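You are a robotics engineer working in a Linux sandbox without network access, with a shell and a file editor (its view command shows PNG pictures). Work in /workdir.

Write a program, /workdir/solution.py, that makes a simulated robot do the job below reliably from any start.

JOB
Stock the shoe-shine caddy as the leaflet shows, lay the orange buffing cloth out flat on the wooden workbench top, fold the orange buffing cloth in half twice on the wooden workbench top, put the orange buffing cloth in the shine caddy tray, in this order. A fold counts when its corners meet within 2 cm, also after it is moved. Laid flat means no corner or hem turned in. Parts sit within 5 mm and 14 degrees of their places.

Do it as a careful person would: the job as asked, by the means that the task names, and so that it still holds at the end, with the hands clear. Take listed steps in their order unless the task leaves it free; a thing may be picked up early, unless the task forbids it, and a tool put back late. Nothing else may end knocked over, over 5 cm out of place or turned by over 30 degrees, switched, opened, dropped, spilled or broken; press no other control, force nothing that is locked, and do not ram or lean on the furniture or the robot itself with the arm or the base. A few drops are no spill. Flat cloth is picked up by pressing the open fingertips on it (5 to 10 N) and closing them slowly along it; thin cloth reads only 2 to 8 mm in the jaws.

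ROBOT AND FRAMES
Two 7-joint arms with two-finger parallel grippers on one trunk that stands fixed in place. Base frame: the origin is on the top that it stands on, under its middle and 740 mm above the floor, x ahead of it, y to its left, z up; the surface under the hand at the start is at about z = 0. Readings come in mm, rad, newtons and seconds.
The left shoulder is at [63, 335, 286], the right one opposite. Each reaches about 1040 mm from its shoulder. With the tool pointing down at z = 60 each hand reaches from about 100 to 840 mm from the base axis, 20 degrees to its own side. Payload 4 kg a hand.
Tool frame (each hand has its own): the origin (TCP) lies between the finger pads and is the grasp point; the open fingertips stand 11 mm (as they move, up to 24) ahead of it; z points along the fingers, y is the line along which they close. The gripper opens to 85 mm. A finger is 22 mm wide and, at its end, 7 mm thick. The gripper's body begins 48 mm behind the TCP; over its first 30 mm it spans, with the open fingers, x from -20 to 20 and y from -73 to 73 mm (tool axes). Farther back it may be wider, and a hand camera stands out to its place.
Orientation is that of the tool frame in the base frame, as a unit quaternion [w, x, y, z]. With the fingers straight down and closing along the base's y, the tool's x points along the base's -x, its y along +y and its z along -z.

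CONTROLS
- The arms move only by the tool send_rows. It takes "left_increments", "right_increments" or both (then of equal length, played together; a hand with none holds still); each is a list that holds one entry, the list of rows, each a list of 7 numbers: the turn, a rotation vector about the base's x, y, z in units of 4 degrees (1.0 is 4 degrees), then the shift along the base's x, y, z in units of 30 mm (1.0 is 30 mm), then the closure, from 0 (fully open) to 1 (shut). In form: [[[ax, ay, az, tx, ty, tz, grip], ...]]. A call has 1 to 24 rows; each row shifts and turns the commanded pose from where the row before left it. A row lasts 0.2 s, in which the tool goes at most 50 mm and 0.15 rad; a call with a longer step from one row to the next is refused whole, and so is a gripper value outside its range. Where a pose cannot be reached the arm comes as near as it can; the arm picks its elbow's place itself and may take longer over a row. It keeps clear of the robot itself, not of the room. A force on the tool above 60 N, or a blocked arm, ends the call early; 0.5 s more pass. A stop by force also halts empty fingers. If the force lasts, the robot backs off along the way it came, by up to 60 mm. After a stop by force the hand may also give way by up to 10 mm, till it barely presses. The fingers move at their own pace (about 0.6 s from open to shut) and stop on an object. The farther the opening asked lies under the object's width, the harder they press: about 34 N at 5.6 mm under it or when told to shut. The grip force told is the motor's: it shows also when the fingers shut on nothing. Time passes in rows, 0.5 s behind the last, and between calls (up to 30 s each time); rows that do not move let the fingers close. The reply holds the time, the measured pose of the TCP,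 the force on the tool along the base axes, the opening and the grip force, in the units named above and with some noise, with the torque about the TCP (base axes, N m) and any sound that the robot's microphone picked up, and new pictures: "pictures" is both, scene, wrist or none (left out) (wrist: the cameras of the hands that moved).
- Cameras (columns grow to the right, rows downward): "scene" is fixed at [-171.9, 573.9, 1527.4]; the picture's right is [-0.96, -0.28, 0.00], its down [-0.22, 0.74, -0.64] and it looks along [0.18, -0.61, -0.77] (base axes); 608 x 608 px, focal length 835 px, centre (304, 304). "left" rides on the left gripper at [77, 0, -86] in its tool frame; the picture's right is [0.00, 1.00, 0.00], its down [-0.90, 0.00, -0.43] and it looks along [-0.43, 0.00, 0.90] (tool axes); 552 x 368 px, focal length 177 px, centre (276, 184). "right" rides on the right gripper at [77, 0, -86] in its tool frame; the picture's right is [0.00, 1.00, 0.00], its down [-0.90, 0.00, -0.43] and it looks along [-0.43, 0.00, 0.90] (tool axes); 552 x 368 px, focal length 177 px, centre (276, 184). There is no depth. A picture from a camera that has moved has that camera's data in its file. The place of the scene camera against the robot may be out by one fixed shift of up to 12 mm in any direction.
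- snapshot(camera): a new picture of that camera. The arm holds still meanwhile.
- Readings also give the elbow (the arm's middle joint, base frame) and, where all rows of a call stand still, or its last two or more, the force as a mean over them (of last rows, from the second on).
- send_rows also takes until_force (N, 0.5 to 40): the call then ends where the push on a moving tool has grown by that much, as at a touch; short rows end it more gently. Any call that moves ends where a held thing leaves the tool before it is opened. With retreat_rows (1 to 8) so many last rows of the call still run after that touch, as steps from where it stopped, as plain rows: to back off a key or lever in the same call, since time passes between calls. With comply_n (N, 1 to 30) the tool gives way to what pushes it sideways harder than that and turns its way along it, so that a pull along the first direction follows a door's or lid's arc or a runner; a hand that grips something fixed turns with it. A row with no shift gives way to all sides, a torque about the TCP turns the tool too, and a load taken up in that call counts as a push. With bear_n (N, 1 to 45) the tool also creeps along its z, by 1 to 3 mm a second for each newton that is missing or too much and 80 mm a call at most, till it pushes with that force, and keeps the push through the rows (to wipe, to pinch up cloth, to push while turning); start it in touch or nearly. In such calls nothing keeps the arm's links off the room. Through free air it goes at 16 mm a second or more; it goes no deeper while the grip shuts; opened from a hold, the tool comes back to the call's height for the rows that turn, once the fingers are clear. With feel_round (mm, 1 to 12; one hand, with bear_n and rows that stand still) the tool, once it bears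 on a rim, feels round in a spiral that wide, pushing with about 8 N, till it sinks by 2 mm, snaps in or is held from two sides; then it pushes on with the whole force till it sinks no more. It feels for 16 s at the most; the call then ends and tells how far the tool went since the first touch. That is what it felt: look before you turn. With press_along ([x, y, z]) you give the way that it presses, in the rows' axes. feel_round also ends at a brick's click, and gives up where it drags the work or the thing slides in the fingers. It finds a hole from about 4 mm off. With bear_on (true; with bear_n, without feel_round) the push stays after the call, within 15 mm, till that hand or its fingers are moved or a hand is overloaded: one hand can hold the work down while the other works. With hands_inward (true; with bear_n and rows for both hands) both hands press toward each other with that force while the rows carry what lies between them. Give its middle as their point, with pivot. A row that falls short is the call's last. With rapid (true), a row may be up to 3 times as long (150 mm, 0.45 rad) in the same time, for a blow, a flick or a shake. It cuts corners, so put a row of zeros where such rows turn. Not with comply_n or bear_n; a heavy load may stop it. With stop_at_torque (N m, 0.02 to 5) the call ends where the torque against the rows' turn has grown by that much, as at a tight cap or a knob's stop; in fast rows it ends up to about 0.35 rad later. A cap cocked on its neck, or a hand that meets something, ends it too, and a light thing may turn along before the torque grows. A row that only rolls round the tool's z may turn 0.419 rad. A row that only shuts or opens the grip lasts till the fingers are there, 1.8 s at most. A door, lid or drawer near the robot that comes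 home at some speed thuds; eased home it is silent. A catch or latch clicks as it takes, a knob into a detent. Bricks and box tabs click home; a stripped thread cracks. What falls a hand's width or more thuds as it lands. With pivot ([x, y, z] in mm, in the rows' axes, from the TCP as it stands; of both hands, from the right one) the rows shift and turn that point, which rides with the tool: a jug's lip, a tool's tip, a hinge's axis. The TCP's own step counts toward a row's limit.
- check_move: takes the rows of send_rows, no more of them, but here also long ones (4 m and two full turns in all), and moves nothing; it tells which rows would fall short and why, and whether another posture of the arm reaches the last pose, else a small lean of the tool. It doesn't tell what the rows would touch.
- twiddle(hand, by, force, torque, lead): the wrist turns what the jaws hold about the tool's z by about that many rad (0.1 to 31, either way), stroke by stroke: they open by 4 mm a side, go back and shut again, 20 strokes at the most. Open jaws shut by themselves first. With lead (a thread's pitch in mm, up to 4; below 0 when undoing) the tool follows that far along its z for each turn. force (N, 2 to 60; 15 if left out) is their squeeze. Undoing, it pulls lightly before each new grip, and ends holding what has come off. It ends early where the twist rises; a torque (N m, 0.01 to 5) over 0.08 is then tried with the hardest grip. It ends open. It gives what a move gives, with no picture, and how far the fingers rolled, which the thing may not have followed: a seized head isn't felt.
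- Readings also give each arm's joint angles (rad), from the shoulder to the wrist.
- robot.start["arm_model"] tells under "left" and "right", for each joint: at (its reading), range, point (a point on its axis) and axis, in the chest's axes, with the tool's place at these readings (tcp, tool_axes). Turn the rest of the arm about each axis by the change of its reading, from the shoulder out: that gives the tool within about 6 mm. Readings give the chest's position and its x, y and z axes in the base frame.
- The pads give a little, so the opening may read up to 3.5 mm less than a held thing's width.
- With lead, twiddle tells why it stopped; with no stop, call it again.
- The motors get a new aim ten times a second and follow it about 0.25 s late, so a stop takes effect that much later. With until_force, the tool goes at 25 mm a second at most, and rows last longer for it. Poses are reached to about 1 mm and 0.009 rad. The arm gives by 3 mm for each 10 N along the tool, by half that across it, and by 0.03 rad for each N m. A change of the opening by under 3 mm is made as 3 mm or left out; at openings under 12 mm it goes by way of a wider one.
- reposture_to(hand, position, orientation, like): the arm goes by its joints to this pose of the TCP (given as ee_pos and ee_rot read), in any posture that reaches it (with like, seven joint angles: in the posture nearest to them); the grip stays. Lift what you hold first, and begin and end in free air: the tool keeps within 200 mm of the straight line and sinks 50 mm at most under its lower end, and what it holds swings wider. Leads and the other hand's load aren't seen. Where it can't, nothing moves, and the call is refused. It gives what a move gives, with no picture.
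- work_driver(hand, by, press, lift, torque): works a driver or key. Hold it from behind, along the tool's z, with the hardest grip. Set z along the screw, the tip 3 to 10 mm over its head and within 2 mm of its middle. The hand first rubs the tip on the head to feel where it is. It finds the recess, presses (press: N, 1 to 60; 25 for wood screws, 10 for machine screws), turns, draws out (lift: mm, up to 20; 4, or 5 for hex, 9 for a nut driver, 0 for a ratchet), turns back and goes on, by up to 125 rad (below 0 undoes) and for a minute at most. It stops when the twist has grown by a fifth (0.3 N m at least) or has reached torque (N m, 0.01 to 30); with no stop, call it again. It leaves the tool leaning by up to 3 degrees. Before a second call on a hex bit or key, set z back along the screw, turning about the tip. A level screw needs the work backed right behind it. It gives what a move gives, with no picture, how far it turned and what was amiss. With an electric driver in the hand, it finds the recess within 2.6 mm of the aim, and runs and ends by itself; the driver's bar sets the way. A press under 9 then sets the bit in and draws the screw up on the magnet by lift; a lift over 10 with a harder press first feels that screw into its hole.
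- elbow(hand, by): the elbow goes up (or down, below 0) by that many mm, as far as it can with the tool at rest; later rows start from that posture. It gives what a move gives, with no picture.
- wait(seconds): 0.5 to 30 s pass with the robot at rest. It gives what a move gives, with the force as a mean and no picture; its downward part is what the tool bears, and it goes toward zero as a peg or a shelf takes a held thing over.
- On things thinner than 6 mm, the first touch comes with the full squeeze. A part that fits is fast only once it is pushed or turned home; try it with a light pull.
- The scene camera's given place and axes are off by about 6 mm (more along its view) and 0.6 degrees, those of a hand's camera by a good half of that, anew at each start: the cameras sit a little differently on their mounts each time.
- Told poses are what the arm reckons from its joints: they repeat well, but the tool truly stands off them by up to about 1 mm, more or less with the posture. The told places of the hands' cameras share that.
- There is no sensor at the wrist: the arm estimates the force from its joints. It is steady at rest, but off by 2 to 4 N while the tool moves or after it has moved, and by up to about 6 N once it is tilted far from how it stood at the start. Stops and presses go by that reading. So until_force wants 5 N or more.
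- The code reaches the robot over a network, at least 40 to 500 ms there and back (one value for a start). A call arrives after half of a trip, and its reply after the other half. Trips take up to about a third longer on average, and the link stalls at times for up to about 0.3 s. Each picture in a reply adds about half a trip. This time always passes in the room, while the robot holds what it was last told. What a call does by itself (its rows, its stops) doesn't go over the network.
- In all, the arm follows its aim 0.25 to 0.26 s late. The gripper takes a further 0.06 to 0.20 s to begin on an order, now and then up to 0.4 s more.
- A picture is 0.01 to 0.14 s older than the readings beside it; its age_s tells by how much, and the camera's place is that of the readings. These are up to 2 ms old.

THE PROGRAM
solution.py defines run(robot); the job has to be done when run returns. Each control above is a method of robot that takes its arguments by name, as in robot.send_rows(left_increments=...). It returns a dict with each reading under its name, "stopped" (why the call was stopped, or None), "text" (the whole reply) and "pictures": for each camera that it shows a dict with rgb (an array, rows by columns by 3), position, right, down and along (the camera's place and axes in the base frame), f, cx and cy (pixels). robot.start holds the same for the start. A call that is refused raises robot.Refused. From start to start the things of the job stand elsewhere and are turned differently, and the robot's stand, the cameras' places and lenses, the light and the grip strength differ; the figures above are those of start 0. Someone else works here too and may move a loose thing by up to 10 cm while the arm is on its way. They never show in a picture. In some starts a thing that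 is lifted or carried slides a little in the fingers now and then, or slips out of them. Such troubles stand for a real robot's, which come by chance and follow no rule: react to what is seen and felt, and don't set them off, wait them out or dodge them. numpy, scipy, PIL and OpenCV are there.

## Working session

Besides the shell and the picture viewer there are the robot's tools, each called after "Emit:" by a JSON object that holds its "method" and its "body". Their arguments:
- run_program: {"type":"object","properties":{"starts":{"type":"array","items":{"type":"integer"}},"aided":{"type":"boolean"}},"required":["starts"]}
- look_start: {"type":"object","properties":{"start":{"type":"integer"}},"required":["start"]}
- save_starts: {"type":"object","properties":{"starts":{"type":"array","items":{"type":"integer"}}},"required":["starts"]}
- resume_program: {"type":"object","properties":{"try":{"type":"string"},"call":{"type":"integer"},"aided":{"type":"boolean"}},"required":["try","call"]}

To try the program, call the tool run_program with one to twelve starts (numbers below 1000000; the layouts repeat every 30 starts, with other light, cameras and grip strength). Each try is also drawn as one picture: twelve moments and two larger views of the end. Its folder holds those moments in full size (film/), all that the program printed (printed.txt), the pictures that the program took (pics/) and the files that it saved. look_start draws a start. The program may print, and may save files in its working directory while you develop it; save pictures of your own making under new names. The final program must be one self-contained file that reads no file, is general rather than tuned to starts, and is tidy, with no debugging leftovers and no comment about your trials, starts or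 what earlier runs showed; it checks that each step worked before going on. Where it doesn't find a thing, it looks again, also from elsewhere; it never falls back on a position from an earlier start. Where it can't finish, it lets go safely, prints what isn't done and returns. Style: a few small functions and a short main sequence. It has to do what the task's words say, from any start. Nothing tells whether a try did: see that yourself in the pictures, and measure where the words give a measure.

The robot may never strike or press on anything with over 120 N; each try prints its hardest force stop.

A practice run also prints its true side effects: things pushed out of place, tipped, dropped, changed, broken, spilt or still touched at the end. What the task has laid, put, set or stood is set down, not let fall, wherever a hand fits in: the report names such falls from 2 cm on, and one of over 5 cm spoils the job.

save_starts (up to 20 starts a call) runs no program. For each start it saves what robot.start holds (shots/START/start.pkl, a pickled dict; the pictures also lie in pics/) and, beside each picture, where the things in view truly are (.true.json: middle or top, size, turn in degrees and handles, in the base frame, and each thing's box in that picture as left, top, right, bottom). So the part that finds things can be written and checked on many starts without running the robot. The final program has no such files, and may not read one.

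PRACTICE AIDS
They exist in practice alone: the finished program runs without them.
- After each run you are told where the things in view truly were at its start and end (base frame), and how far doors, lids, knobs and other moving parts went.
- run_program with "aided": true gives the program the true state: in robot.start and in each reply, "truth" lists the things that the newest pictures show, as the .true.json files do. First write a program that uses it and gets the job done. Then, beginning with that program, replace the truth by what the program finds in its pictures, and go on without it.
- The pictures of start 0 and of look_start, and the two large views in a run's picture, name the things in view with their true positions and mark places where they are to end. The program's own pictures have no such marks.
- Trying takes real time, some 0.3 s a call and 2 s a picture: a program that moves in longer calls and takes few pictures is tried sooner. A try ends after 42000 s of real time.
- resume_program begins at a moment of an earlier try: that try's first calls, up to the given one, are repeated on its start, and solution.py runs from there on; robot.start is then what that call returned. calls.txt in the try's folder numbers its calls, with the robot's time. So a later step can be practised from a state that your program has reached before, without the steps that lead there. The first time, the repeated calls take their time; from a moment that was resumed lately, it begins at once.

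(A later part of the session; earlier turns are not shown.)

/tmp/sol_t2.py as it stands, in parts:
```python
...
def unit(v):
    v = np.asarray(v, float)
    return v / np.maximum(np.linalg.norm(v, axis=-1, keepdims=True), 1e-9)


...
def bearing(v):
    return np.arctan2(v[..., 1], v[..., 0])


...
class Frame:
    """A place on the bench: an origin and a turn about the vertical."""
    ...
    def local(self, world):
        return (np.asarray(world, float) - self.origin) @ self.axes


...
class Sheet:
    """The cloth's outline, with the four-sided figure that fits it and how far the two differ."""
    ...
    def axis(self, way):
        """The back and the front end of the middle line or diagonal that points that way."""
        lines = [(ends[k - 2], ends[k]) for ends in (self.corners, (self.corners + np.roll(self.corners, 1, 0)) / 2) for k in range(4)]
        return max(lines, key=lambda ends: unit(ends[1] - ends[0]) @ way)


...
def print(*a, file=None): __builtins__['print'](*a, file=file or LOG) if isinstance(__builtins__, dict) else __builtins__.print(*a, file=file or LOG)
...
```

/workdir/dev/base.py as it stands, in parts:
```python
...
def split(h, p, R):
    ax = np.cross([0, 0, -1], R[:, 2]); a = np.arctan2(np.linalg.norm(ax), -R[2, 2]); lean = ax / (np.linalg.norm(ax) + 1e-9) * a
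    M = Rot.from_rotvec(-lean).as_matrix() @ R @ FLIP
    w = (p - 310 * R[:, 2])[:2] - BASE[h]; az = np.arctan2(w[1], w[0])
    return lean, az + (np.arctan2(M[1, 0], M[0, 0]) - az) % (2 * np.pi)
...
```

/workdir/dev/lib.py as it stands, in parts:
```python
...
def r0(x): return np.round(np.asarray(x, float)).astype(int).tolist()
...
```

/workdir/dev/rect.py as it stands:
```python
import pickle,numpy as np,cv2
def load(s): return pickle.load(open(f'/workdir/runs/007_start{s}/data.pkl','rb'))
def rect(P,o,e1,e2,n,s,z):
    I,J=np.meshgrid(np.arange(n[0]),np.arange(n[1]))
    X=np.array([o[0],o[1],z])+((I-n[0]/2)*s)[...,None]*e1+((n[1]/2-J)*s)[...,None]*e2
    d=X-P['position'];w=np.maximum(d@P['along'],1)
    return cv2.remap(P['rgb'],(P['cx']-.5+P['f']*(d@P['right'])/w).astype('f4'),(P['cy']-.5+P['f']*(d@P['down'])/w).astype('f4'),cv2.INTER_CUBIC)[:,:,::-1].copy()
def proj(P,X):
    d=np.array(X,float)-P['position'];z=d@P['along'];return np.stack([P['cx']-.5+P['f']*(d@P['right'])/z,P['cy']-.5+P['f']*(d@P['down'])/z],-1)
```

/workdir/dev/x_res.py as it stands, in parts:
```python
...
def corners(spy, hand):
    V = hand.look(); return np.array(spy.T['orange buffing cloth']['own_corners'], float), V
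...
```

```bash
cd /workdir/dev; cat lib.py; cat a58.py; cat fs.py; python3 fs.py 058; for s in 35 37 43 44 45 46 47 48 52 54 59 62; do echo "== $s"; grep -E "^[0-9]+ (s|w|t|F|sx|f1) " ../runs/058_start$s/log.txt | awk '$5>=0.92 || $2=="f1"' | sed -e 's/share //; s/sides //; s/blunt //; s/, /,/g' | cut -c1-110 ; done
```

```text
import pickle, sys, os
_src = ''.join(open(f'/workdir/dev/{p}.py').read() for p in ('p0_head','p1_view','p2_arm','p3_find','p4_stock','p4b_leaflet','p5_cloth'))
exec(_src)
def r0(x): return np.round(np.asarray(x, float)).astype(int).tolist()
def r1(x): return np.round(np.asarray(x, float), 1).tolist()
def note(*a): pass
import glob, json
from rect import load
class Stub:
    def __init__(s, n): s.start = pickle.load(open(f'/workdir/shots/{n}/start.pkl', 'rb'))
def truth_of(n):
    T = {}
    for f in glob.glob(f'/workdir/shots/{n}/pics/*.true.json'):
        t = json.load(open(f)); T.update({x['name']: x for x in (t if isinstance(t, list) else t.get('things'))})
    return T
def frame_of(t): return Frame(*t['centre'][:2], np.radians(t['yaw']))
LAYOUT_B = (2, 6, 12, 22, 24, 29)
def bench_of(n):
    m = n if n in (1,2,3,6,12,14,16,18,20,22,23,26) else 2 if n in LAYOUT_B else 1
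    D, T = load(m); hands = [Hand(Stub(n), s) for s in ('left', 'right')]
    v = [View(d['pic'], d['pos'], d['rot'] if np.shape(d['rot']) == (3, 3) else Rotation.from_quat(np.roll(d['rot'], -1)).as_matrix(), 85, np.zeros(6)) for d in D if d['side'] == 'right']
    return hands, Bench(hands, v, wood_tone(v), frame_of(T['wooden shine caddy']), frame_of(truth_of(n)['caddy leaflet']))
from lib import *
for R in sys.argv[1:]:
  for d in sorted(glob.glob(f'/workdir/runs/{R}_start*')):
    try: D=pickle.load(open(d+'/data.pkl','rb'))[0]
    except Exception: continue
    E=[e for e in D if 'how' in e or e.get('stage') in('grip',) or e['tag']=='hang']
    for i,e in enumerate(E):
        if e['tag']=='f1':
            p=[x for x in E[:i] if x['tag']=='flat'][-1]; h=[x for x in E[:i] if x['tag']=='hang'][-1]
            L=Frame(*h['lane']).local(h['K']); S=Sheet(p['ring']); K=p['K']
            j=np.linalg.norm((K[:,None]-S.corners)[...,:2],axis=2).argmin(1)
            lower=[k for k in range(4) if L[k,0]==max(L[m,0] for m in range(4) if L[m,1]*L[k,1]>0)]
            nxt=list(takewhile(lambda x:x['tag']!='flat',E[i+1:]))
            g=[x for x in nxt if x.get('stage')=='grip']; f2=[x for x in nxt if x['tag']=='f2']; f3=[x for x in nxt if x['tag']=='f3']
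            mov=[k for k in range(4) if f2 and np.linalg.norm(g[0]['K'][k]-f2[0]['K'][k])>150]
            def off(x,k): C=Sheet(x['ring']).corners; return round(np.linalg.norm((C-x['K'][k])[:,:2],axis=1).min())
            def sp(x,n): return round(max(np.linalg.norm((a-b)[:n]) for a,b in combinations(x['K'],2)))
            print(R[1:],d.split('start')[1],p['open'],r0(S.lacking.max()),' | '.join(f"{'L' if k in lower else 'U'}{'m' if k in mov else 's'} z{K[k,2]:.0f} b{S.blunt[j[k]]:.0f} o{off(p,k)}>{off(e,k)}z{e['K'][k,2]:.0f}>{off(f2[0],k) if f2 else '-'}" for k in sorted(range(4),key=lambda k:(k in lower,k in mov))),*[f"{sp(x[0],2)}/{sp(x[0],3)}" for x in (f2,f3) if x])
import re,glob,sys
for d in sorted(glob.glob(f'/workdir/runs/{sys.argv[1]}_start*')):
    print('==',d.split('start')[1])
    for l in open(d+'/log.txt'):
        l=l.rstrip().replace(', ',',')
        m=re.match(r'(\d+) (f\d) (t\d+) share \S+ sides (\S+) blunt (\S+) rag (\d+) \| open \S+ top (\d+) (\S+) spread (\S+)',l)
        if m: print('  ',m[1],m[2],m[3],m[4],m[5],m[6],'top',m[7],'SP',m[9], m[8] if m[2]=='f2' else '')
        m=re.match(r'  at grip (\S+) (\S+) (\d+) (\S+)',l)
        if m: print('      grip gap',m[4],*(('sp',m[3],m[2] if int(m[3])>14 else '') if int(m[3])<150 else ()))
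== 35
   14 f1 t1324 [146,312,144,316] [3,2,4,10] 12 top 20 SP [10,70] 
      grip gap 2.9
   17 f2 t1421 [150,154,146,159] [4,4,1,5] 3 top 27 SP 73 [[-297,67,8],[-296,73,3],[-293,72,1],[-248,19,1]]
      grip gap 3.6 sp 73 [[32,3,10],[37,-1,10],[32,-1,8],[-35,7,1]]
   20 f3 t1571 [235,152,138,135] [19,15,9,15] 13 top 65 SP 199 
== 37
   25 f1 t2350 [298,156,289,155] [9,4,2,1] 6 top 14 SP [5,15] 
      grip gap 2.9
   28 f2 t2456 [157,154,152,156] [4,6,2,3] 4 top 23 SP 73 [[-273,70,14],[-296,66,8],[-299,67,10],[-247,17,3]]
      grip gap 2.4 sp 75 [[13,-31,8],[25,-3,6],[28,-1,8],[-47,-1,3]]
   31 f3 t2620 [256,102,231,145] [3,15,9,1] 29 top 58 SP 286 
== 43
   22 f1 t1783 [141,318,145,313] [2,5,7,2] 5 top 18 SP [10,11] 
      grip gap 2.4
   25 f2 t1883 [146,155,145,161] [2,4,6,6] 4 top 17 SP 15 [[-294,64,4],[-287,65,15],[-295,61,3],[-291,66,2]]
      grip gap 4.0 sp 9 
   28 f3 t2029 [142,153,143,150] [2,3,6,2] 4 top 33 SP 14 
== 44
   12 f1 t1212 [292,158,293,153] [3,5,4,2] 3 top 13 SP [4,9] 
      grip gap 2.4
   15 f2 t1306 [160,141,155,147] [3,4,2,4] 3 top 19 SP 10 [[-270,82,4],[-275,79,3],[-273,76,1],[-273,80,10]]
      grip gap 4.0 sp 9 
   18 f3 t1462 [142,156,141,151] [3,5,3,3] 3 top 36 SP 12 
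== 45
   9 f1 t1190 [294,156,292,155] [5,7,2,1] 5 top 15 SP [4,14] 
      grip gap 2.4
   12 f2 t1291 [157,146,158,149] [3,4,3,6] 4 top 23 SP 24 [[-269,68,1],[-272,65,19],[-272,70,19],[-256,66,2]]
      grip gap 4.3 sp 8 
   15 f3 t1440 [142,156,142,148] [1,6,4,3] 4 top 36 SP 7 
   30 f1 t2436 [294,155,293,157] [6,6,3,2] 4 top 23 SP [4,29] 
      grip gap 2.8
   33 f2 t2536 [159,145,155,147] [4,4,3,3] 3 top 26 SP 18 [[-272,66,1],[-275,57,13],[-272,72,15],[-272,70,1]]
      grip gap 4.3 sp 8 
   36 f3 t2698 [156,142,148,141] [4,3,4,2] 3 top 38 SP 14 
== 46
   18 f1 t1668 [293,156,294,155] [3,6,4,1] 4 top 17 SP [4,12] 
      grip gap 2.3
   21 f2 t1775 [159,146,154,147] [3,5,4,3] 3 top 19 SP 14 [[-267,74,3],[-268,75,5],[-256,70,7],[-268,73,1]]
      grip gap 5.7 sp 20 [[33,-3,8],[35,-3,10],[30,-9,10],[16,-3,4]]
   24 f3 t1946 [154,143,151,131] [4,3,5,7] 5 top 38 SP 18 
== 47
   8 f1 t1078 [316,147,314,143] [5,6,1,1] 4 top 15 SP [7,10] 
      grip gap 2.4
   11 f2 t1196 [149,157,145,160] [3,3,4,5] 3 top 15 SP 13 [[-293,65,11],[-291,70,6],[-289,68,4],[-283,66,2]]
      grip gap 4.4 sp 9 
   14 f3 t1359 [154,141,154,146] [4,4,4,5] 3 top 34 SP 12 
   38 f1 t2669 [314,142,311,127] [5,4,3,0] 15 top 24 SP [9,20] 
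== 48
   11 f1 t1351 [298,158,295,154] [7,3,3,3] 5 top 13 SP [6,13] 
      grip gap 2.4
   14 f2 t1445 [161,146,154,146] [6,4,3,4] 4 top 17 SP 10 [[-272,73,9],[-267,69,9],[-270,67,10],[-270,71,1]]
      grip gap 4.0 sp 7 
   17 f3 t1601 [154,143,161,142] [3,3,3,9] 6 top 35 SP 15 
== 52
   12 f1 t1187 [155,296,158,293] [1,5,6,2] 4 top 14 SP [6,9] 
      grip gap 2.5
   14 f2 t1255 [160,144,153,145] [5,5,3,3] 3 top 19 SP 13 [[-269,83,6],[-268,86,1],[-269,82,1],[-263,77,8]]
      grip gap 4.7 sp 5 
   18 f3 t1422 [156,140,154,141] [3,3,3,3] 2 top 36 SP 6 
== 54
   22 f1 t1760 [148,313,143,311] [2,8,4,3] 6 top 13 SP [4,9] 
      grip gap 8.4
   25 f2 t1850 [150,158,144,161] [3,4,5,3] 3 top 19 SP 16 [[-283,68,3],[-286,69,1],[-296,62,11],[-294,69,9]]
      grip gap 4.0 sp 11 
   29 f3 t2026 [145,151,146,151] [3,3,3,5] 3 top 36 SP 18 
== 59
   13 f1 t1461 [140,317,148,314] [2,5,3,3] 4 top 17 SP [13,26] 
      grip gap 8.4
   16 f2 t1571 [158,117,149,163] [7,3,6,10] 27 top 64 SP 79 [[-270,75,1],[-270,76,2],[-297,32,62],[-242,46,11]]
== 62
   16 f1 t1539 [145,313,147,315] [1,6,7,2] 5 top 14 SP [5,19] 
      grip gap 2.3
   18 f2 t1614 [150,157,144,160] [3,4,3,3] 2 top 19 SP 24 [[-294,77,17],[-301,75,6],[-289,79,5],[-282,62,3]]
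      grip gap 4.3 sp 23 [[31,3,10],[32,10,9],[27,1,7],[10,8,4]]
   22 f3 t1791 [145,151,142,154] [4,3,4,3] 2 top 35 SP 24 
   35 f1 t2702 [142,318,149,310] [1,8,6,2] 6 top 15 SP [12,14] 
== 35
5 w t758 0.95 [293,311,286,302] [27,5,3,3] rag 19 | open 0.96 top 10 [287,313,252,273] [8,3,3,1]
6 w t795 0.95 [290,311,286,305] [27,3,4,4] rag 19 | open 0.97 top 10 [289,315,251,273] [6,3,3,1]
7 s t868 0.92 [289,307,278,297] [28,7,11,1] rag 20 | open 0.93 top 13 [271,314,252,265] [7,3,3,1]
8 w t958 0.94 [289,308,285,303] [29,6,7,1] rag 21 | open 0.96 top 11 [281,315,249,272] [5,3,3,1]
9 w t998 0.93 [289,308,284,303] [28,6,6,2] rag 20 | open 0.95 top 11 [281,315,249,272] [5,3,3,1]
10 s t1075 0.92 [306,287,296,288] [5,7,2,30] rag 21 | open 0.94 top 13 [282,306,251,269] [7,5,3,1]
11 w t1132 0.93 [306,288,299,286] [5,7,1,28] rag 20 | open 0.94 top 12 [284,306,249,271] [5,5,3,1]
12 F t1190 0.92 [293,295,276,309] [6,1,7,33] rag 23 | open 0.94 top 30 [291,301,261,291] [2,10,4,30]
13 w t1256 0.97 [290,309,288,313] [4,1,1,5] rag 4 | open 0.99 top 26 [292,314,287,312] [2,6,3,26]
14 f1 t1324 0.49 [146,312,144,316] [3,2,4,10] rag 12 | open 0.51 top 20 [[-124,161,4],[-133,159,10],[-133,-155
34 w t2462 0.92 [306,292,308,266] [14,8,4,2] rag 11 | open 0.93 top 16 [288,312,274,277] [2,1,1,1]
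== 37
8 w t1273 0.95 [307,291,308,282] [3,8,18,4] rag 12 | open 0.96 top 20 [283,297,274,287] [4,20,3,1]
9 w t1302 0.95 [307,290,308,283] [5,9,17,4] rag 12 | open 0.96 top 20 [283,297,274,287] [4,20,3,1]
17 w t1905 0.92 [308,273,300,287] [8,2,1,7] rag 15 | open 0.93 top 16 [279,309,289,289] [6,1,1,16]
19 w t2019 0.92 [301,292,302,274] [2,5,4,1] rag 8 | open 0.94 top 12 [293,313,274,303] [7,1,1,10]
20 t t2070 0.95 [305,288,305,287] [1,4,2,1] rag 5 | open 0.96 top 12 [292,312,289,302] [7,1,1,12]
21 t t2102 0.95 [301,290,312,286] [2,4,2,6] rag 4 | open 0.97 top 11 [290,312,286,309] [5,1,1,11]
22 s t2190 0.94 [290,303,286,301] [7,2,7,4] rag 6 | open 0.95 top 11 [280,306,290,299] [7,1,1,11]
23 t t2234 0.95 [305,287,310,289] [3,6,2,8] rag 7 | open 0.97 top 11 [282,310,289,309] [6,1,1,11]
24 t t2277 0.95 [313,282,306,286] [5,6,2,6] rag 5 | open 0.95 top 11 [280,313,289,304] [7,1,1,11]
25 f1 t2350 0.49 [298,156,289,155] [9,4,2,1] rag 6 | open 0.51 top 14 [[-139,148,1],[-139,-146,8],[-142,-149,1
== 43
7 w t945 0.94 [285,299,291,312] [10,13,4,20] rag 15 | open 0.95 top 12 [278,285,278,276] [1,1,6,1]
8 w t1009 0.94 [302,292,311,284] [18,4,19,7] rag 14 | open 0.97 top 12 [280,290,278,274] [1,1,5,1]
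18 w t1600 0.92 [279,312,274,303] [6,8,5,3] rag 6 | open 0.93 top 11 [283,313,280,297] [6,6,2,6]
19 t t1639 0.94 [277,309,291,306] [5,6,2,5] rag 6 | open 0.96 top 10 [283,313,293,299] [6,7,2,7]
20 t t1665 0.96 [289,309,289,303] [5,7,2,5] rag 5 | open 0.98 top 9 [288,312,291,302] [7,6,2,7]
21 t t1712 0.95 [283,308,287,307] [3,7,1,3] rag 5 | open 0.97 top 9 [287,312,294,301] [7,5,1,6]
22 f1 t1783 0.49 [141,318,145,313] [2,5,7,2] rag 5 | open 0.51 top 18 [[-128,156,11],[-125,154,1],[-126,-160,5
== 44
9 s t1087 0.93 [286,290,292,308] [5,1,4,7] rag 4 | open 0.95 top 14 [286,291,292,314] [6,14,2,2]
10 w t1117 0.93 [286,291,291,308] [5,0,3,6] rag 4 | open 0.95 top 15 [286,295,292,314] [6,4,2,2]
11 t t1156 0.96 [288,311,287,310] [4,5,4,5] rag 4 | open 0.97 top 8 [291,311,291,312] [7,3,2,2]
12 f1 t1212 0.49 [292,158,293,153] [3,5,4,2] rag 3 | open 0.51 top 13 [[-142,142,9],[-141,-150,3],[-139,-149,1
36 w t2731 0.93 [282,300,291,305] [14,4,6,4] rag 10 | open 0.94 top 29 [288,300,273,291] [1,16,2,29]
37 w t2771 0.96 [290,305,291,311] [7,3,7,5] rag 5 | open 0.97 top 28 [289,307,281,304] [1,16,1,28]
== 45
6 w t1072 0.93 [298,286,297,291] [8,4,3,4] rag 5 | open 0.95 top 13 [283,303,290,302] [4,1,1,1]
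7 t t1101 0.94 [294,286,311,291] [6,2,2,7] rag 6 | open 0.96 top 11 [286,312,287,301] [5,1,1,1]
8 t t1129 0.96 [309,286,310,289] [9,5,3,5] rag 6 | open 0.98 top 12 [288,310,285,305] [6,1,1,1]
9 f1 t1190 0.49 [294,156,292,155] [5,7,2,1] rag 5 | open 0.51 top 15 [[-139,-148,3],[-138,148,4],[-140,148,7],
28 s t2325 0.93 [306,283,292,294] [10,9,2,6] rag 6 | open 0.94 top 14 [283,295,281,298] [3,1,1,1]
29 w t2376 0.96 [308,288,309,291] [7,8,8,6] rag 6 | open 0.98 top 11 [291,307,286,309] [4,1,1,1]
30 f1 t2436 0.49 [294,155,293,157] [6,6,3,2] rag 4 | open 0.51 top 23 [[-137,-143,3],[-111,146,14],[-140,143,1
== 46
14 w t1514 0.95 [290,308,291,300] [2,8,11,11] rag 8 | open 0.97 top 17 [285,312,283,303] [2,3,1,17]
15 w t1542 0.95 [289,309,291,301] [2,8,5,10] rag 8 | open 0.97 top 14 [285,312,285,307] [2,3,1,14]
16 t t1578 0.96 [285,309,290,315] [5,8,5,11] rag 9 | open 0.98 top 14 [284,313,285,305] [2,3,1,14]
17 t t1612 0.97 [292,311,287,311] [4,6,4,9] rag 7 | open 0.99 top 14 [291,312,285,309] [5,3,1,14]
18 f1 t1668 0.49 [293,156,294,155] [3,6,4,1] rag 4 | open 0.51 top 17 [[-140,-147,13],[-140,139,17],[-138,139,
== 47
5 t t943 0.93 [310,271,305,289] [4,4,2,5] rag 4 | open 0.96 top 14 [293,316,280,304] [3,1,6,1]
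6 t t972 0.95 [306,292,306,286] [3,5,5,2] rag 4 | open 0.96 top 11 [289,313,295,307] [5,1,5,1]
7 t t1020 0.96 [292,306,285,312] [7,5,2,3] rag 5 | open 0.97 top 10 [291,312,295,306] [5,1,4,1]
8 f1 t1078 0.49 [316,147,314,143] [5,6,1,1] rag 4 | open 0.51 top 15 [[-129,158,1],[-134,152,7],[-133,-160,5],
33 s t2436 0.94 [282,312,285,304] [4,5,15,9] rag 11 | open 0.95 top 18 [278,298,288,297] [1,18,1,4]
34 w t2462 0.94 [282,310,285,306] [5,4,7,10] rag 8 | open 0.95 top 15 [284,304,288,297] [1,15,1,4]
35 t t2504 0.95 [293,306,285,304] [7,7,6,8] rag 6 | open 0.97 top 15 [283,301,291,299] [1,15,1,4]
36 t t2555 0.97 [290,304,290,315] [5,3,7,6] rag 5 | open 1.0 top 15 [287,301,293,312] [1,15,1,1]
37 t t2601 0.97 [291,313,287,311] [5,5,6,5] rag 4 | open 0.99 top 14 [288,304,296,309] [1,14,1,1]
38 f1 t2669 0.46 [314,142,311,127] [5,4,3,0] rag 15 | open 0.49 top 24 [[-131,154,11],[-117,143,1],[-126,-157,
39 s t2770 0.92 [276,316,285,296] [3,6,14,7] rag 9 | open 0.94 top 12 [275,298,282,296] [1,12,1,7]
== 48
4 s t961 0.93 [294,289,285,312] [5,8,10,11] rag 7 | open 0.95 top 18 [293,305,276,284] [2,1,2,1]
5 w t1007 0.97 [309,292,310,290] [4,16,8,6] rag 11 | open 0.98 top 13 [291,309,276,306] [2,1,1,1]
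6 w t1038 0.96 [308,288,312,291] [4,17,8,6] rag 12 | open 0.97 top 14 [293,310,276,299] [2,1,1,1]
8 w t1211 0.95 [282,309,295,304] [5,1,8,8] rag 5 | open 0.96 top 10 [285,305,289,305] [7,3,2,8]
9 t t1257 0.97 [293,312,292,307] [6,2,7,7] rag 5 | open 0.99 top 9 [292,309,289,307] [5,2,2,8]
10 t t1297 0.97 [289,310,292,309] [5,1,7,3] rag 4 | open 0.98 top 9 [294,308,290,306] [5,2,1,8]
11 f1 t1351 0.50 [298,158,295,154] [7,3,3,3] rag 5 | open 0.52 top 13 [[-141,-150,13],[-138,143,5],[-138,148,1
22 w t1931 0.92 [289,293,291,302] [4,2,21,7] rag 16 | open 0.93 top 21 [284,299,264,258] [15,21,1,1]
23 w t1960 0.93 [289,298,290,305] [5,1,25,4] rag 18 | open 0.94 top 21 [284,304,266,259] [14,21,1,1]
25 w t2132 0.93 [285,295,296,301] [4,2,25,5] rag 17 | open 0.95 top 16 [282,305,265,275] [16,2,1,1]
26 w t2164 0.93 [286,295,295,300] [4,3,25,6] rag 17 | open 0.95 top 16 [282,305,266,274] [16,2,1,1]
== 52
9 w t1048 0.93 [299,277,314,285] [5,1,7,9] rag 8 | open 0.93 top 15 [281,315,285,303] [9,1,1,1]
10 t t1094 0.95 [304,287,315,284] [4,1,5,8] rag 5 | open 0.97 top 12 [289,315,284,307] [7,1,1,1]
11 t t1124 0.97 [312,291,311,287] [7,4,6,6] rag 5 | open 0.99 top 10 [289,315,284,314] [8,1,1,1]
12 f1 t1187 0.50 [155,296,158,293] [1,5,6,2] rag 4 | open 0.5 top 14 [[-144,147,12],[-143,-143,1],[-140,-147,1
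37 w t2657 0.92 [287,311,294,279] [4,17,6,6] rag 11 | open 0.93 top 19 [268,296,260,264] [19,1,1,1]
== 54
14 w t1462 0.92 [289,303,273,308] [8,5,10,7] rag 7 | open 0.93 top 16 [258,309,285,275] [1,11,1,10]
15 w t1463 0.92 [289,302,273,307] [7,5,11,7] rag 8 | open 0.93 top 16 [258,309,285,275] [1,11,1,10]
16 t t1499 0.93 [289,303,277,309] [8,6,10,3] rag 8 | open 0.95 top 17 [275,312,285,279] [1,10,1,10]
17 t t1539 0.95 [290,305,280,310] [8,5,4,5] rag 13 | open 0.96 top 15 [291,312,285,299] [1,10,1,10]
18 t t1578 0.95 [293,306,281,311] [8,6,2,5] rag 14 | open 0.97 top 16 [292,315,286,303] [1,10,1,11]
19 s t1643 0.95 [294,302,283,312] [8,11,2,4] rag 10 | open 0.97 top 14 [292,314,290,294] [1,9,1,3]
20 w t1660 0.96 [294,306,283,311] [7,10,2,4] rag 10 | open 0.98 top 14 [292,314,291,301] [1,9,2,1]
21 t t1688 0.95 [294,303,281,311] [7,9,2,2] rag 10 | open 0.97 top 15 [291,315,290,301] [1,9,2,1]
22 f1 t1760 0.49 [148,313,143,311] [2,8,4,3] rag 6 | open 0.5 top 13 [[-133,-156,5],[-134,-156,1],[-126,161,5]
== 59
12 w t1396 0.97 [287,312,292,308] [2,3,2,2] rag 3 | open 0.98 top 14 [292,309,289,315] [8,7,14,5]
13 f1 t1461 0.49 [140,317,148,314] [2,5,3,3] rag 4 | open 0.5 top 17 [[-130,-157,4],[-131,-153,16],[-131,156,1
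== 62
10 s t1259 0.92 [283,294,293,301] [4,8,6,14] rag 12 | open 0.94 top 19 [268,311,279,304] [8,1,1,1]
11 w t1310 0.94 [285,302,293,302] [4,6,6,12] rag 9 | open 0.95 top 15 [278,313,278,299] [9,1,1,1]
12 w t1339 0.94 [285,302,293,304] [4,5,5,13] rag 9 | open 0.95 top 15 [278,313,277,300] [9,1,1,1]
13 t t1384 0.95 [285,309,292,305] [3,4,6,13] rag 9 | open 0.97 top 12 [282,314,277,299] [9,3,1,1]
14 t t1433 0.97 [285,307,292,315] [2,4,6,13] rag 9 | open 0.98 top 9 [287,311,279,303] [8,3,1,1]
15 t t1466 0.97 [291,310,289,311] [1,5,6,11] rag 8 | open 0.99 top 10 [292,313,276,301] [8,3,1,1]
16 f1 t1539 0.49 [145,313,147,315] [1,6,7,2] rag 5 | open 0.5 top 14 [[-133,154,1],[-131,156,5],[-130,-155,14]
33 w t2587 0.93 [280,304,293,303] [5,8,7,7] rag 12 | open 0.95 top 20 [281,308,281,297] [7,9,4,1]
34 t t2620 0.94 [288,303,289,304] [8,5,4,7] rag 6 | open 0.96 top 14 [281,309,286,299] [7,9,2,1]
35 f1 t2702 0.49 [142,318,149,310] [1,8,6,2] rag 6 | open 0.5 top 15 [[-132,-161,12],[-127,-155,1],[-128,157,5
```

```bash
cd /workdir/dev; cat > a61.py <<'E'
from lib import *
for R in sys.argv[1:]:
  for d in sorted(glob.glob(f'/workdir/runs/{R}_start*')):
    try: D=pickle.load(open(d+'/data.pkl','rb'))[0]
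    except Exception: continue
    E=[e for e in D if 'how' in e]
    for i,(e,n) in enumerate(zip(E,E[1:])):
        if e['tag']=='flat' and n['how'][0] in 'sF' and n['tag']=='flat':
            S=Sheet(e['ring']); K=e['K']
            if S.share<0.8: continue
            j=np.linalg.norm((K[None]-S.corners[:,None])[...,:2],axis=2).argmin(1)
            ins=[np.linalg.norm((S.ring-K[k])[:,:2],axis=1).min() for k in j]
            print(R[1:],d.split('start')[1],i+1,e['how'],round(100*S.share),'lack',r0(S.lacking),'bl',r0(S.blunt),'rag',r0(S.ragged),'in',r0(ins),'OK' if max(ins)<8 else '', '->',n['how'],round(100*n['open']))
E
python3 a61.py 058 | sed 's/, /,/g'; for s in 43 44 48 35 62; do echo == $s; grep -E "stow|take_by_faces" ../runs/058_start$s/moves.txt | grep -oE " g[0-9.]+ " | tr -d '\n'; echo; done
```

```text
58 35 6 w 95 lack [4,4,8,10] bl [27,3,4,4] rag [18,3,2,19] in [31,7,7,5]  -> s 93
58 35 9 w 93 lack [5,7,10,12] bl [28,6,6,2] rag [20,6,5,20] in [30,7,6,4]  -> s 94
58 35 11 w 93 lack [9,6,16,8] bl [5,7,1,28] rag [5,4,20,19] in [6,6,3,30]  -> F 94
58 35 25 w 85 lack [7,38,10,40] bl [5,3,1,3] rag [23,22,2,2] in [11,7,0,6]  -> s 83
58 35 27 w 83 lack [1,43,14,45] bl [6,3,1,1] rag [5,4,8,6] in [3,2,2,3] OK -> s 77
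58 35 34 w 92 lack [9,2,7,28] bl [14,8,4,2] rag [11,5,2,10] in [1,6,5,6] OK -> s 89
58 35 37 w 91 lack [7,10,17,21] bl [7,6,17,1] rag [5,11,11,7] in [4,8,18,5]  -> s 82
58 37 6 w 91 lack [11,12,11,20] bl [6,8,15,1] rag [6,10,10,8] in [3,5,6,5] OK -> s 92
58 37 9 w 95 lack [8,4,7,11] bl [5,9,17,4] rag [5,11,12,3] in [3,5,5,4] OK -> F 78
58 37 12 w 80 lack [2,48,11,50] bl [8,7,4,24] rag [5,5,19,21] in [2,5,5,23]  -> sx 67
58 37 17 w 92 lack [7,21,15,7] bl [8,2,1,7] rag [4,4,15,6] in [3,7,7,1] OK -> sx 92
58 37 21 t 95 lack [14,4,3,8] bl [2,4,2,6] rag [3,3,2,4] in [3,7,6,1] OK -> s 95
58 43 5 w 91 lack [17,17,11,10] bl [6,2,18,9] rag [7,12,13,5] in [6,7,15,5]  -> s 91
58 43 8 w 94 lack [13,2,4,10] bl [18,4,19,7] rag [12,13,14,14] in [11,7,7,6]  -> s 84
58 43 11 w 82 lack [28,26,43,19] bl [2,9,14,1] rag [5,10,19,18] in [6,6,18,5]  -> F 57
58 44 5 w 85 lack [-1,58,25,6] bl [5,7,17,6] rag [5,14,25,4] in [7,6,1,5] OK -> s 78
58 44 8 w 81 lack [5,43,41,32] bl [3,9,2,18] rag [6,18,19,15] in [5,7,4,6] OK -> s 95
58 45 24 w 87 lack [24,-20,23,52] bl [4,15,9,1] rag [11,11,23,20] in [7,7,6,3] OK -> s 88
58 45 27 w 90 lack [17,28,8,4] bl [11,16,9,5] rag [12,11,5,6] in [8,15,3,5]  -> s 94
58 46 5 w 87 lack [20,7,45,9] bl [8,7,2,6] rag [6,15,4,5] in [8,7,2,4]  -> s 85
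58 46 8 w 85 lack [7,36,3,41] bl [6,2,14,4] rag [4,10,11,4] in [5,7,7,4] OK -> s 77
58 46 11 w 81 lack [5,34,7,65] bl [9,4,3,1] rag [6,7,8,6] in [5,7,4,18]  -> s 82
58 47 18 w 90 lack [7,9,11,25] bl [18,4,8,7] rag [13,7,25,17] in [11,5,7,5]  -> sx 87
58 47 21 w 87 lack [26,25,6,19] bl [18,3,7,7] rag [11,5,22,13] in [12,13,7,5]  -> s 92
58 47 24 w 91 lack [15,11,20,4] bl [2,8,1,21] rag [7,8,14,14] in [4,5,2,12]  -> F 80
58 47 32 w 85 lack [12,30,28,24] bl [6,4,5,9] rag [3,16,17,7] in [8,2,2,5] OK -> s 95
58 48 6 w 96 lack [7,6,3,3] bl [4,17,8,6] rag [12,12,6,3] in [4,5,6,5] OK -> s 92
58 48 23 w 93 lack [5,17,4,10] bl [5,1,25,4] rag [3,17,18,3] in [1,2,23,4]  -> s 90
58 48 26 w 93 lack [8,20,-1,15] bl [4,3,25,6] rag [9,17,17,4] in [6,2,21,6]  -> s 83
58 48 31 w 86 lack [14,25,16,28] bl [6,3,18,6] rag [4,12,12,5] in [1,5,1,8]  -> s 80
58 48 34 w 81 lack [28,37,33,13] bl [3,6,13,19] rag [5,13,14,13] in [4,9,4,3]  -> s 77
58 52 4 w 91 lack [8,31,3,14] bl [6,8,2,8] rag [5,22,23,6] in [7,7,5,3] OK -> sx 88
58 52 7 w 87 lack [27,43,-3,13] bl [3,4,2,10] rag [4,17,17,6] in [6,13,5,5]  -> s 89
58 52 27 w 85 lack [6,39,34,11] bl [13,12,7,5] rag [9,9,9,9] in [4,3,11,2]  -> s 35
58 52 34 s 87 lack [24,-30,26,45] bl [8,22,15,1] rag [15,14,10,10] in [3,8,4,16]  -> Fx 83
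58 52 35 Fx 82 lack [41,-27,22,66] bl [0,22,16,1] rag [15,14,9,7] in [4,9,4,17]  -> sx 83
58 52 38 w 91 lack [9,4,0,36] bl [4,17,6,6] rag [12,11,5,4] in [2,7,5,13]  -> sx 89
58 54 18 t 95 lack [1,9,13,4] bl [8,6,2,5] rag [6,14,14,6] in [6,3,5,2] OK -> s 97
58 59 3 s 89 lack [12,16,17,10] bl [4,1,48,7] rag [2,36,34,5] in [4,7,48,5]  -> s 90
58 59 4 s 88 lack [24,21,-6,13] bl [1,8,53,7] rag [10,35,36,3] in [9,6,44,4]  -> s 83
58 59 5 s 81 lack [27,28,42,9] bl [5,4,8,49] rag [8,17,34,33] in [4,6,1,41]  -> F 66
58 59 8 w 86 lack [30,4,42,11] bl [4,6,1,3] rag [4,5,4,2] in [2,13,3,5]  -> sx 82
58 59 10 w 84 lack [38,10,40,11] bl [4,3,0,6] rag [4,7,6,4] in [4,1,3,5] OK -> s 84
58 62 9 w 81 lack [49,32,8,29] bl [4,8,17,1] rag [6,10,11,2] in [4,1,5,6] OK -> s 94
58 62 30 w 91 lack [23,6,2,19] bl [16,5,10,8] rag [13,6,7,11] in [4,4,1,5] OK -> s 88
== 43
 g70.4  g85.1  g85.1  g2.4  g2.4  g2.4  g2.4  g85.1  g85.1  g85.1  g4.0  g4.0  g4.0  g4.0  g4.0  g4.0  g4.0  g4.0  g15.6  g15.6 
== 44
 g70.3  g85.2  g85.2  g2.4  g2.4  g2.4  g84.8  g84.8  g84.8  g4.0  g4.0  g4.0  g4.0  g4.0  g4.0  g4.0  g4.0  g16.1  g16.1 
== 48
 g70.4  g85.2  g85.2  g2.4  g2.4  g2.4  g84.8  g84.8  g84.8  g4.0  g4.0  g4.0  g4.0  g4.0  g4.0  g4.0  g4.0  g16.0  g16.0 
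== 35
 g70.5  g85.1  g85.1  g2.9  g2.5  g2.5  g2.5  g85.1  g85.1  g85.1  g3.6  g3.2  g3.2  g3.2  g3.2  g3.2  g3.2  g3.2  g16.0  g16.0 
== 62
 g70.6  g85.0  g85.0  g2.3  g2.3  g2.3  g69.8  g84.6  g84.6  g4.3  g4.3  g4.3  g4.3  g4.3  g4.3  g4.3  g4.3  g16.4  g16.4 
```

```bash
cd /workdir/dev; cat > a62.py <<'E'
from lib import *
import re
for R in sys.argv[1:]:
  for d in sorted(glob.glob(f'/workdir/runs/{R}_start*')):
    try: D,m,w,c=pickle.load(open(d+'/data.pkl','rb'))
    except Exception: continue
    E=[e for e in D if 'how' in e or e['tag']=='at']
    for i,e in enumerate(E):
        if e['tag']=='f2':
            nxt=list(takewhile(lambda x:x['tag']!='flat',E[i+1:]))
            g=[x for x in nxt if x.get('stage')=='grip']; sl=[e]+[x for x in nxt if x['tag']=='slid']; f3=[x for x in nxt if x['tag']=='f3']
            if not g: continue
            g=g[0]; pic,pos,rot,gap=g['views'][0]; tip=pos+24*rot[:,2]; out=unit(-rot[:,2]*[1,1,0])
            L=[]
            for s in sl:
                S=Sheet(s['ring']); b,f=S.axis(unit(s['K'].mean(0)-S.middle)); L.append(np.linalg.norm(f-b))
            F=Frame(*tip[:2],bearing(out))
            t=''
            if f3:
                K=f3[0]['K']; S3=Sheet(f3[0]['ring']); o=unit((K.mean(0)-S3.middle)*[1,1,0]); t=r0(Frame(*K.mean(0)[:2],bearing(o)).local(K))
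            print(R[1:],d.split('start')[1],'len',r0(L),'seen',r0(F.local(f)[:2]),'ring',r0(F.local(S.ring)[:,0].max()),'byback',r0(F.local(b)[0]+L[-2]),'K',r0(F.local(g['K'])),gap,'|',t)
E
python3 a62.py 057 058 | sed 's/, /,/g'
```

```text
57 32 len [215,212,211,208,208] seen [21,0] ring 17 byback 21 K [[23,2,8],[20,2,6],[25,-3,9],[-59,3,3]] 3.2 | [[30,4,41],[25,-13,26],[26,-5,48],[-81,14,32]]
57 33 len [212,213,209] seen [23,-1] ring 20 byback 28 K [[28,0,10],[23,-10,8],[21,-5,7],[25,1,10]] 4.0 | [[4,4,25],[0,-5,20],[0,-2,19],[-4,3,30]]
57 34 len [213,215,209] seen [23,0] ring 20 byback 28 K [[24,6,10],[26,1,10],[22,1,8],[18,1,7]] 4.0 | [[-2,4,34],[2,-1,27],[1,-1,25],[-1,-3,23]]
57 36 len [213,211,210,207] seen [22,0] ring 18 byback 26 K [[25,-2,9],[23,-3,7],[23,-4,7],[28,-2,9]] 3.8 | [[-2,2,27],[1,-2,19],[0,0,22],[0,0,25]]
57 8 len [214,215,208] seen [21,0] ring 18 byback 28 K [[24,2,10],[22,6,9],[14,0,7],[14,0,6]] 4.1 | [[2,2,30],[3,2,24],[-4,-2,21],[-1,-2,19]]
58 35 len [214,217,209] seen [20,-1] ring 17 byback 28 K [[26,4,10],[31,0,10],[26,0,8],[-41,8,1]] 3.6 | [[43,14,29],[50,14,24],[48,14,19],[-141,-43,40]]
58 37 len [218,216,211] seen [20,-1] ring 15 byback 25 K [[6,-29,8],[19,-1,6],[22,1,8],[-53,2,3]] 2.4 | [[10,-144,39],[18,139,28],[13,143,29],[-41,-138,27]]
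58 43 len [214,216,209] seen [19,0] ring 14 byback 26 K [[23,-2,8],[21,-7,8],[22,2,6],[23,-5,7]] 4.0 | [[0,3,24],[-5,-3,31],[3,3,22],[2,-3,23]]
58 44 len [211,213,209] seen [21,0] ring 20 byback 26 K [[25,-1,9],[25,6,8],[22,6,7],[27,-1,10]] 4.0 | [[-1,-1,23],[2,3,22],[1,1,19],[-2,-3,30]]
58 45 len [214,217,211] seen [20,0] ring 16 byback 27 K [[19,0,6],[24,0,10],[26,0,9],[21,-3,7]] 4.3 | [[1,0,19],[-3,1,25],[4,1,23],[-2,-2,21]]
58 45 len [214,213,207] seen [19,0] ring 11 byback 25 K [[22,-1,6],[27,-3,10],[28,-5,9],[26,-3,8]] 4.3 | [[2,-1,19],[-4,4,30],[1,-2,29],[2,-2,20]]
58 46 len [213,213,207] seen [22,0] ring 14 byback 28 K [[27,0,8],[29,0,10],[24,-6,10],[10,1,4]] 5.7 | [[6,2,25],[5,2,27],[-2,-3,28],[-10,-1,19]]
58 47 len [215,215,208] seen [20,0] ring 18 byback 27 K [[25,3,10],[27,-2,9],[24,0,8],[19,-2,6]] 4.4 | [[-3,4,29],[3,-1,25],[1,0,23],[-1,-3,20]]
58 48 len [216,217,211] seen [21,-1] ring 19 byback 27 K [[26,-1,9],[20,-3,8],[20,-4,9],[22,-2,7]] 4.0 | [[5,1,27],[-4,1,27],[-5,1,29],[5,-3,19]]
58 52 len [213,213,213,206] seen [18,0] ring 13 byback 25 K [[24,-1,9],[25,-4,8],[24,1,6],[21,-1,9]] 4.7 | [[1,0,27],[0,2,30],[-1,0,31],[0,-1,25]]
58 54 len [219,218,218,213] seen [22,0] ring 17 byback 26 K [[19,-7,7],[19,-5,6],[24,3,10],[27,0,9]] 4.0 | [[-2,3,28],[-6,3,34],[4,-4,21],[4,-2,23]]
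58 62 len [216,215,214,212] seen [21,1] ring 18 byback 23 K [[25,-2,10],[26,5,9],[21,-4,7],[4,3,4]] 4.3 | [[6,3,19],[9,-3,22],[1,4,24],[-15,-4,25]]
```

```bash
cd /workdir/dev; cat show.sh; grep -h "!" ../runs/058_start*/log.txt | sed -E 's/[0-9.]+/N/g' | cut -c1-120 | sort | uniq -c | sort -rn | head -12; bash show.sh 058 62 2645 2702 q | cut -c1-230; grep -h "carry t" ../runs/058_start{52,54,59,62}/log.txt | grep -vE " (s|d|D|F) "
```

```text
# show.sh RUN start t0 t1 [q]
awk -v a=$3 -v b=$4 '{ if ($1=="#") { if (on) print } else { on = ($2>=a && $2<=b); if (on) print } }' /workdir/runs/$1_start$2/moves.txt | if [ -z "$5" ]; then sed 's/ q\[[^]]*\]//g'; else cat; fi | sed 's/, /,/g' | cut -c1-260
     61   ! N right hand short: row N
     37   ! N left hand short: row N
     36   ! N stopped in row N (right hand): the held thing left the tool; the commanded pose is now the measured one
     20   ! N stopped in row N (left hand): the held thing left the tool; the commanded pose is now the measured one
      3   ! N right hand short: row N (row N: joint N at its end (N is at the shoulder); short by N mm and N rad)
      2   ! N the left upper arm leant on something, up to N N
      2   ! N stopped (right hand): the arm was blocked; the commanded pose is now the measured one
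      1   ! refused reposture_to it found no way there; nothing moved
      1   ! N stopped (left hand): the held thing left the tool; the commanded pose is now the measured one
      1   ! N stopped (left hand): the arm was blocked (upper arm on something outside); the commanded pose is now the measured 
      1   ! N left hand short: row N (row N: the arm would meet the other arm; short by N mm and N rad)
1036 2646.9 swing<go repo   r[282.1,-195.8,333.9] F[0,2,0] g0.0 q[0.5,-0.1,-0.0,1.9,-0.0,1.4,0.2]
#   ! refused reposture_to it found no way there; nothing moved
1037 2646.9 can_move<swing chec  
1038 2652.9 swing<go send   l[460.6,-18.6,341.0] F[2,0,-1] g0.0 q[1.0,0.6,0.6,1.0,-0.3,1.6,-1.0]
1039 2654.0 swing<go send   l[495.1,-20.3,334.3] F[2,0,-2] g0.0 q[0.9,0.6,0.6,0.9,-0.4,1.7,-1.1]
1040 2654.0 can_move<get_ready chec  
1041 2657.0 press_on<pinch_up send   l[494.5,-20.1,28.2] F[3,0,-1] g40.2 q[1.0,0.9,0.5,1.4,-0.5,0.9,-1.0] r[280.9,-194.6,27.4] F[3,0,0] g40.2 q[0.5,0.5,-0.0,2.5,0.0,0.1,0.1]
1042 2658.5 press_on<pinch_up send {'bear_n': 8}  l[494.7,-21.2,24.4] F[0,0,8] g40.6 q[1.0,0.9,0.5,1.4,-0.6,0.9,-1.0] r[281.1,-194.6,23.9] F[-1,1,9] g40.2 q[0.5,0.5,-0.0,2.5,0.0,0.1,0.1]
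1043 2666.6 stroke<pinch_up send {'bear_n': 8}  l[495.3,-21.3,26.0] F[2,0,8] g2.3 q[1.0,0.9,0.5,1.4,-0.6,0.9,-1.0] r[282.3,-194.7,25.6] F[2,1,8] g2.3 q[0.5,0.5,-0.0,2.5,0.0,0.1,0.1]
1044 2667.8 pinch_up<lay_down send   l[493.6,-20.9,35.9] F[2,0,0] g2.3 q[1.0,0.9,0.5,1.4,-0.5,0.9,-1.0] r[281.3,-194.8,37.3] F[-1,1,1] g2.3 q[0.5,0.5,-0.0,2.5,0.0,0.2,0.1]
#   carry t2668 rl lane [-405,297] -180 m 209 0.4 gaps [2.3,2.3]
1045 2671.1 lay_down<fold_once send   l[580.8,-111.7,165.1] F[2,-2,0] g2.3 q[1.0,0.8,0.6,1.3,-0.6,0.8,-1.0] r[385.0,-307.9,167.1] F[-2,2,-1] g2.3 q[0.5,0.2,0.1,2.3,0.6,0.6,-0.1]
#   ! 2672.3 left hand short: row 1
1046 2672.3 raise_elbow<lay_down elbo {'by': 60}  l[580.7,-112.0,166.0] F[1,-1,1] g2.3 q[0.9,0.8,0.5,1.3,-0.6,0.8,-1.1]
1047 2674.2 lay_down<fold_once send   l[579.3,-113.1,166.0] F[2,-1,1] g2.3 q[0.9,0.8,0.5,1.3,-0.6,0.8,-1.1] r[384.9,-307.2,165.3] F[-2,2,0] g2.3 q[0.5,0.2,0.1,2.3,0.7,0.6,-0.2]
1048 2674.2 look<note snap {'camera': 'right'} 
1049 2678.8 lay_down<fold_once send   l[424.8,42.2,33.6] F[2,0,1] g2.3 q[0.4,0.7,-0.3,2.2,-0.7,-0.2,-0.7] r[230.7,-152.8,33.8] F[-2,1,-2] g2.3 q[1.3,0.6,0.0,2.4,0.9,0.4,-1.3]
1050 2678.8 look<note snap {'camera': 'right'} 
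1051 2680.7 lay_down<fold_once send   l[425.1,41.9,33.6] F[2,0,1] g36.3 q[0.4,0.7,-0.3,2.2,-0.7,-0.1,-0.7] r[230.8,-153.0,33.9] F[-1,2,1] g36.3 q[1.3,0.6,0.0,2.4,0.9,0.5,-1.3]
1052 2682.2 lay_down<fold_once send   l[424.9,42.9,70.1] F[2,0,0] g36.3 q[0.6,0.6,-0.1,2.2,-0.8,0.0,-0.7] r[230.9,-152.9,70.0] F[1,1,0] g36.3 q[1.2,0.5,-0.1,2.4,0.7,0.6,-1.2]
1053 2684.9 rise<fold_once send   l[424.7,42.3,309.8] F[2,1,1] g36.3 q[1.1,0.1,0.5,1.8,-0.2,0.8,-1.3] r[230.8,-153.2,310.1] F[0,2,-1] g36.3 q[1.1,-0.0,-0.2,2.0,0.4,1.4,-0.6]
#   ! 2688.6 the left upper arm leant on something,up to 18 N
#   ! 2688.6 stopped (left hand): the arm was blocked (upper arm on something outside); the commanded pose is now the measured one
1054 2688.6 swing<stand_by repo  STOP l[209.7,10.6,444.4] F[2,0,0] g36.3 q[0.9,-0.2,-0.1,1.7,-0.2,1.2,-0.5]
#   ! 2693.7 the left upper arm leant on something,up to 21 N
1055 2693.7 swing<stand_by repo   l[59.7,9.6,429.4] F[2,1,-1] g35.9 q[1.4,0.0,-0.2,1.4,0.0,1.7,1.0]
1056 2698.7 swing<stand_by repo   r[290.1,-480.1,389.3] F[0,3,-1] g36.3 q[-0.5,-0.1,0.1,1.7,0.0,1.6,-0.1]
  carry t1162 rl lane [-407, 299] 180 m 205 0.4 gaps [2.5, 2.5]
  carry t1736 rl lane [-405, 298] -180 m 209 0.4 gaps [2.4, 1.9]
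  carry t1435 rl lane [-405, 300] -180 m 205 0.4 gaps [2.8, 2.4]
  carry t1512 rl lane [-405, 297] -180 m 207 0.4 gaps [2.3, 2.3]
  carry t2668 rl lane [-405, 297] -180 m 209 0.4 gaps [2.3, 2.3]
```

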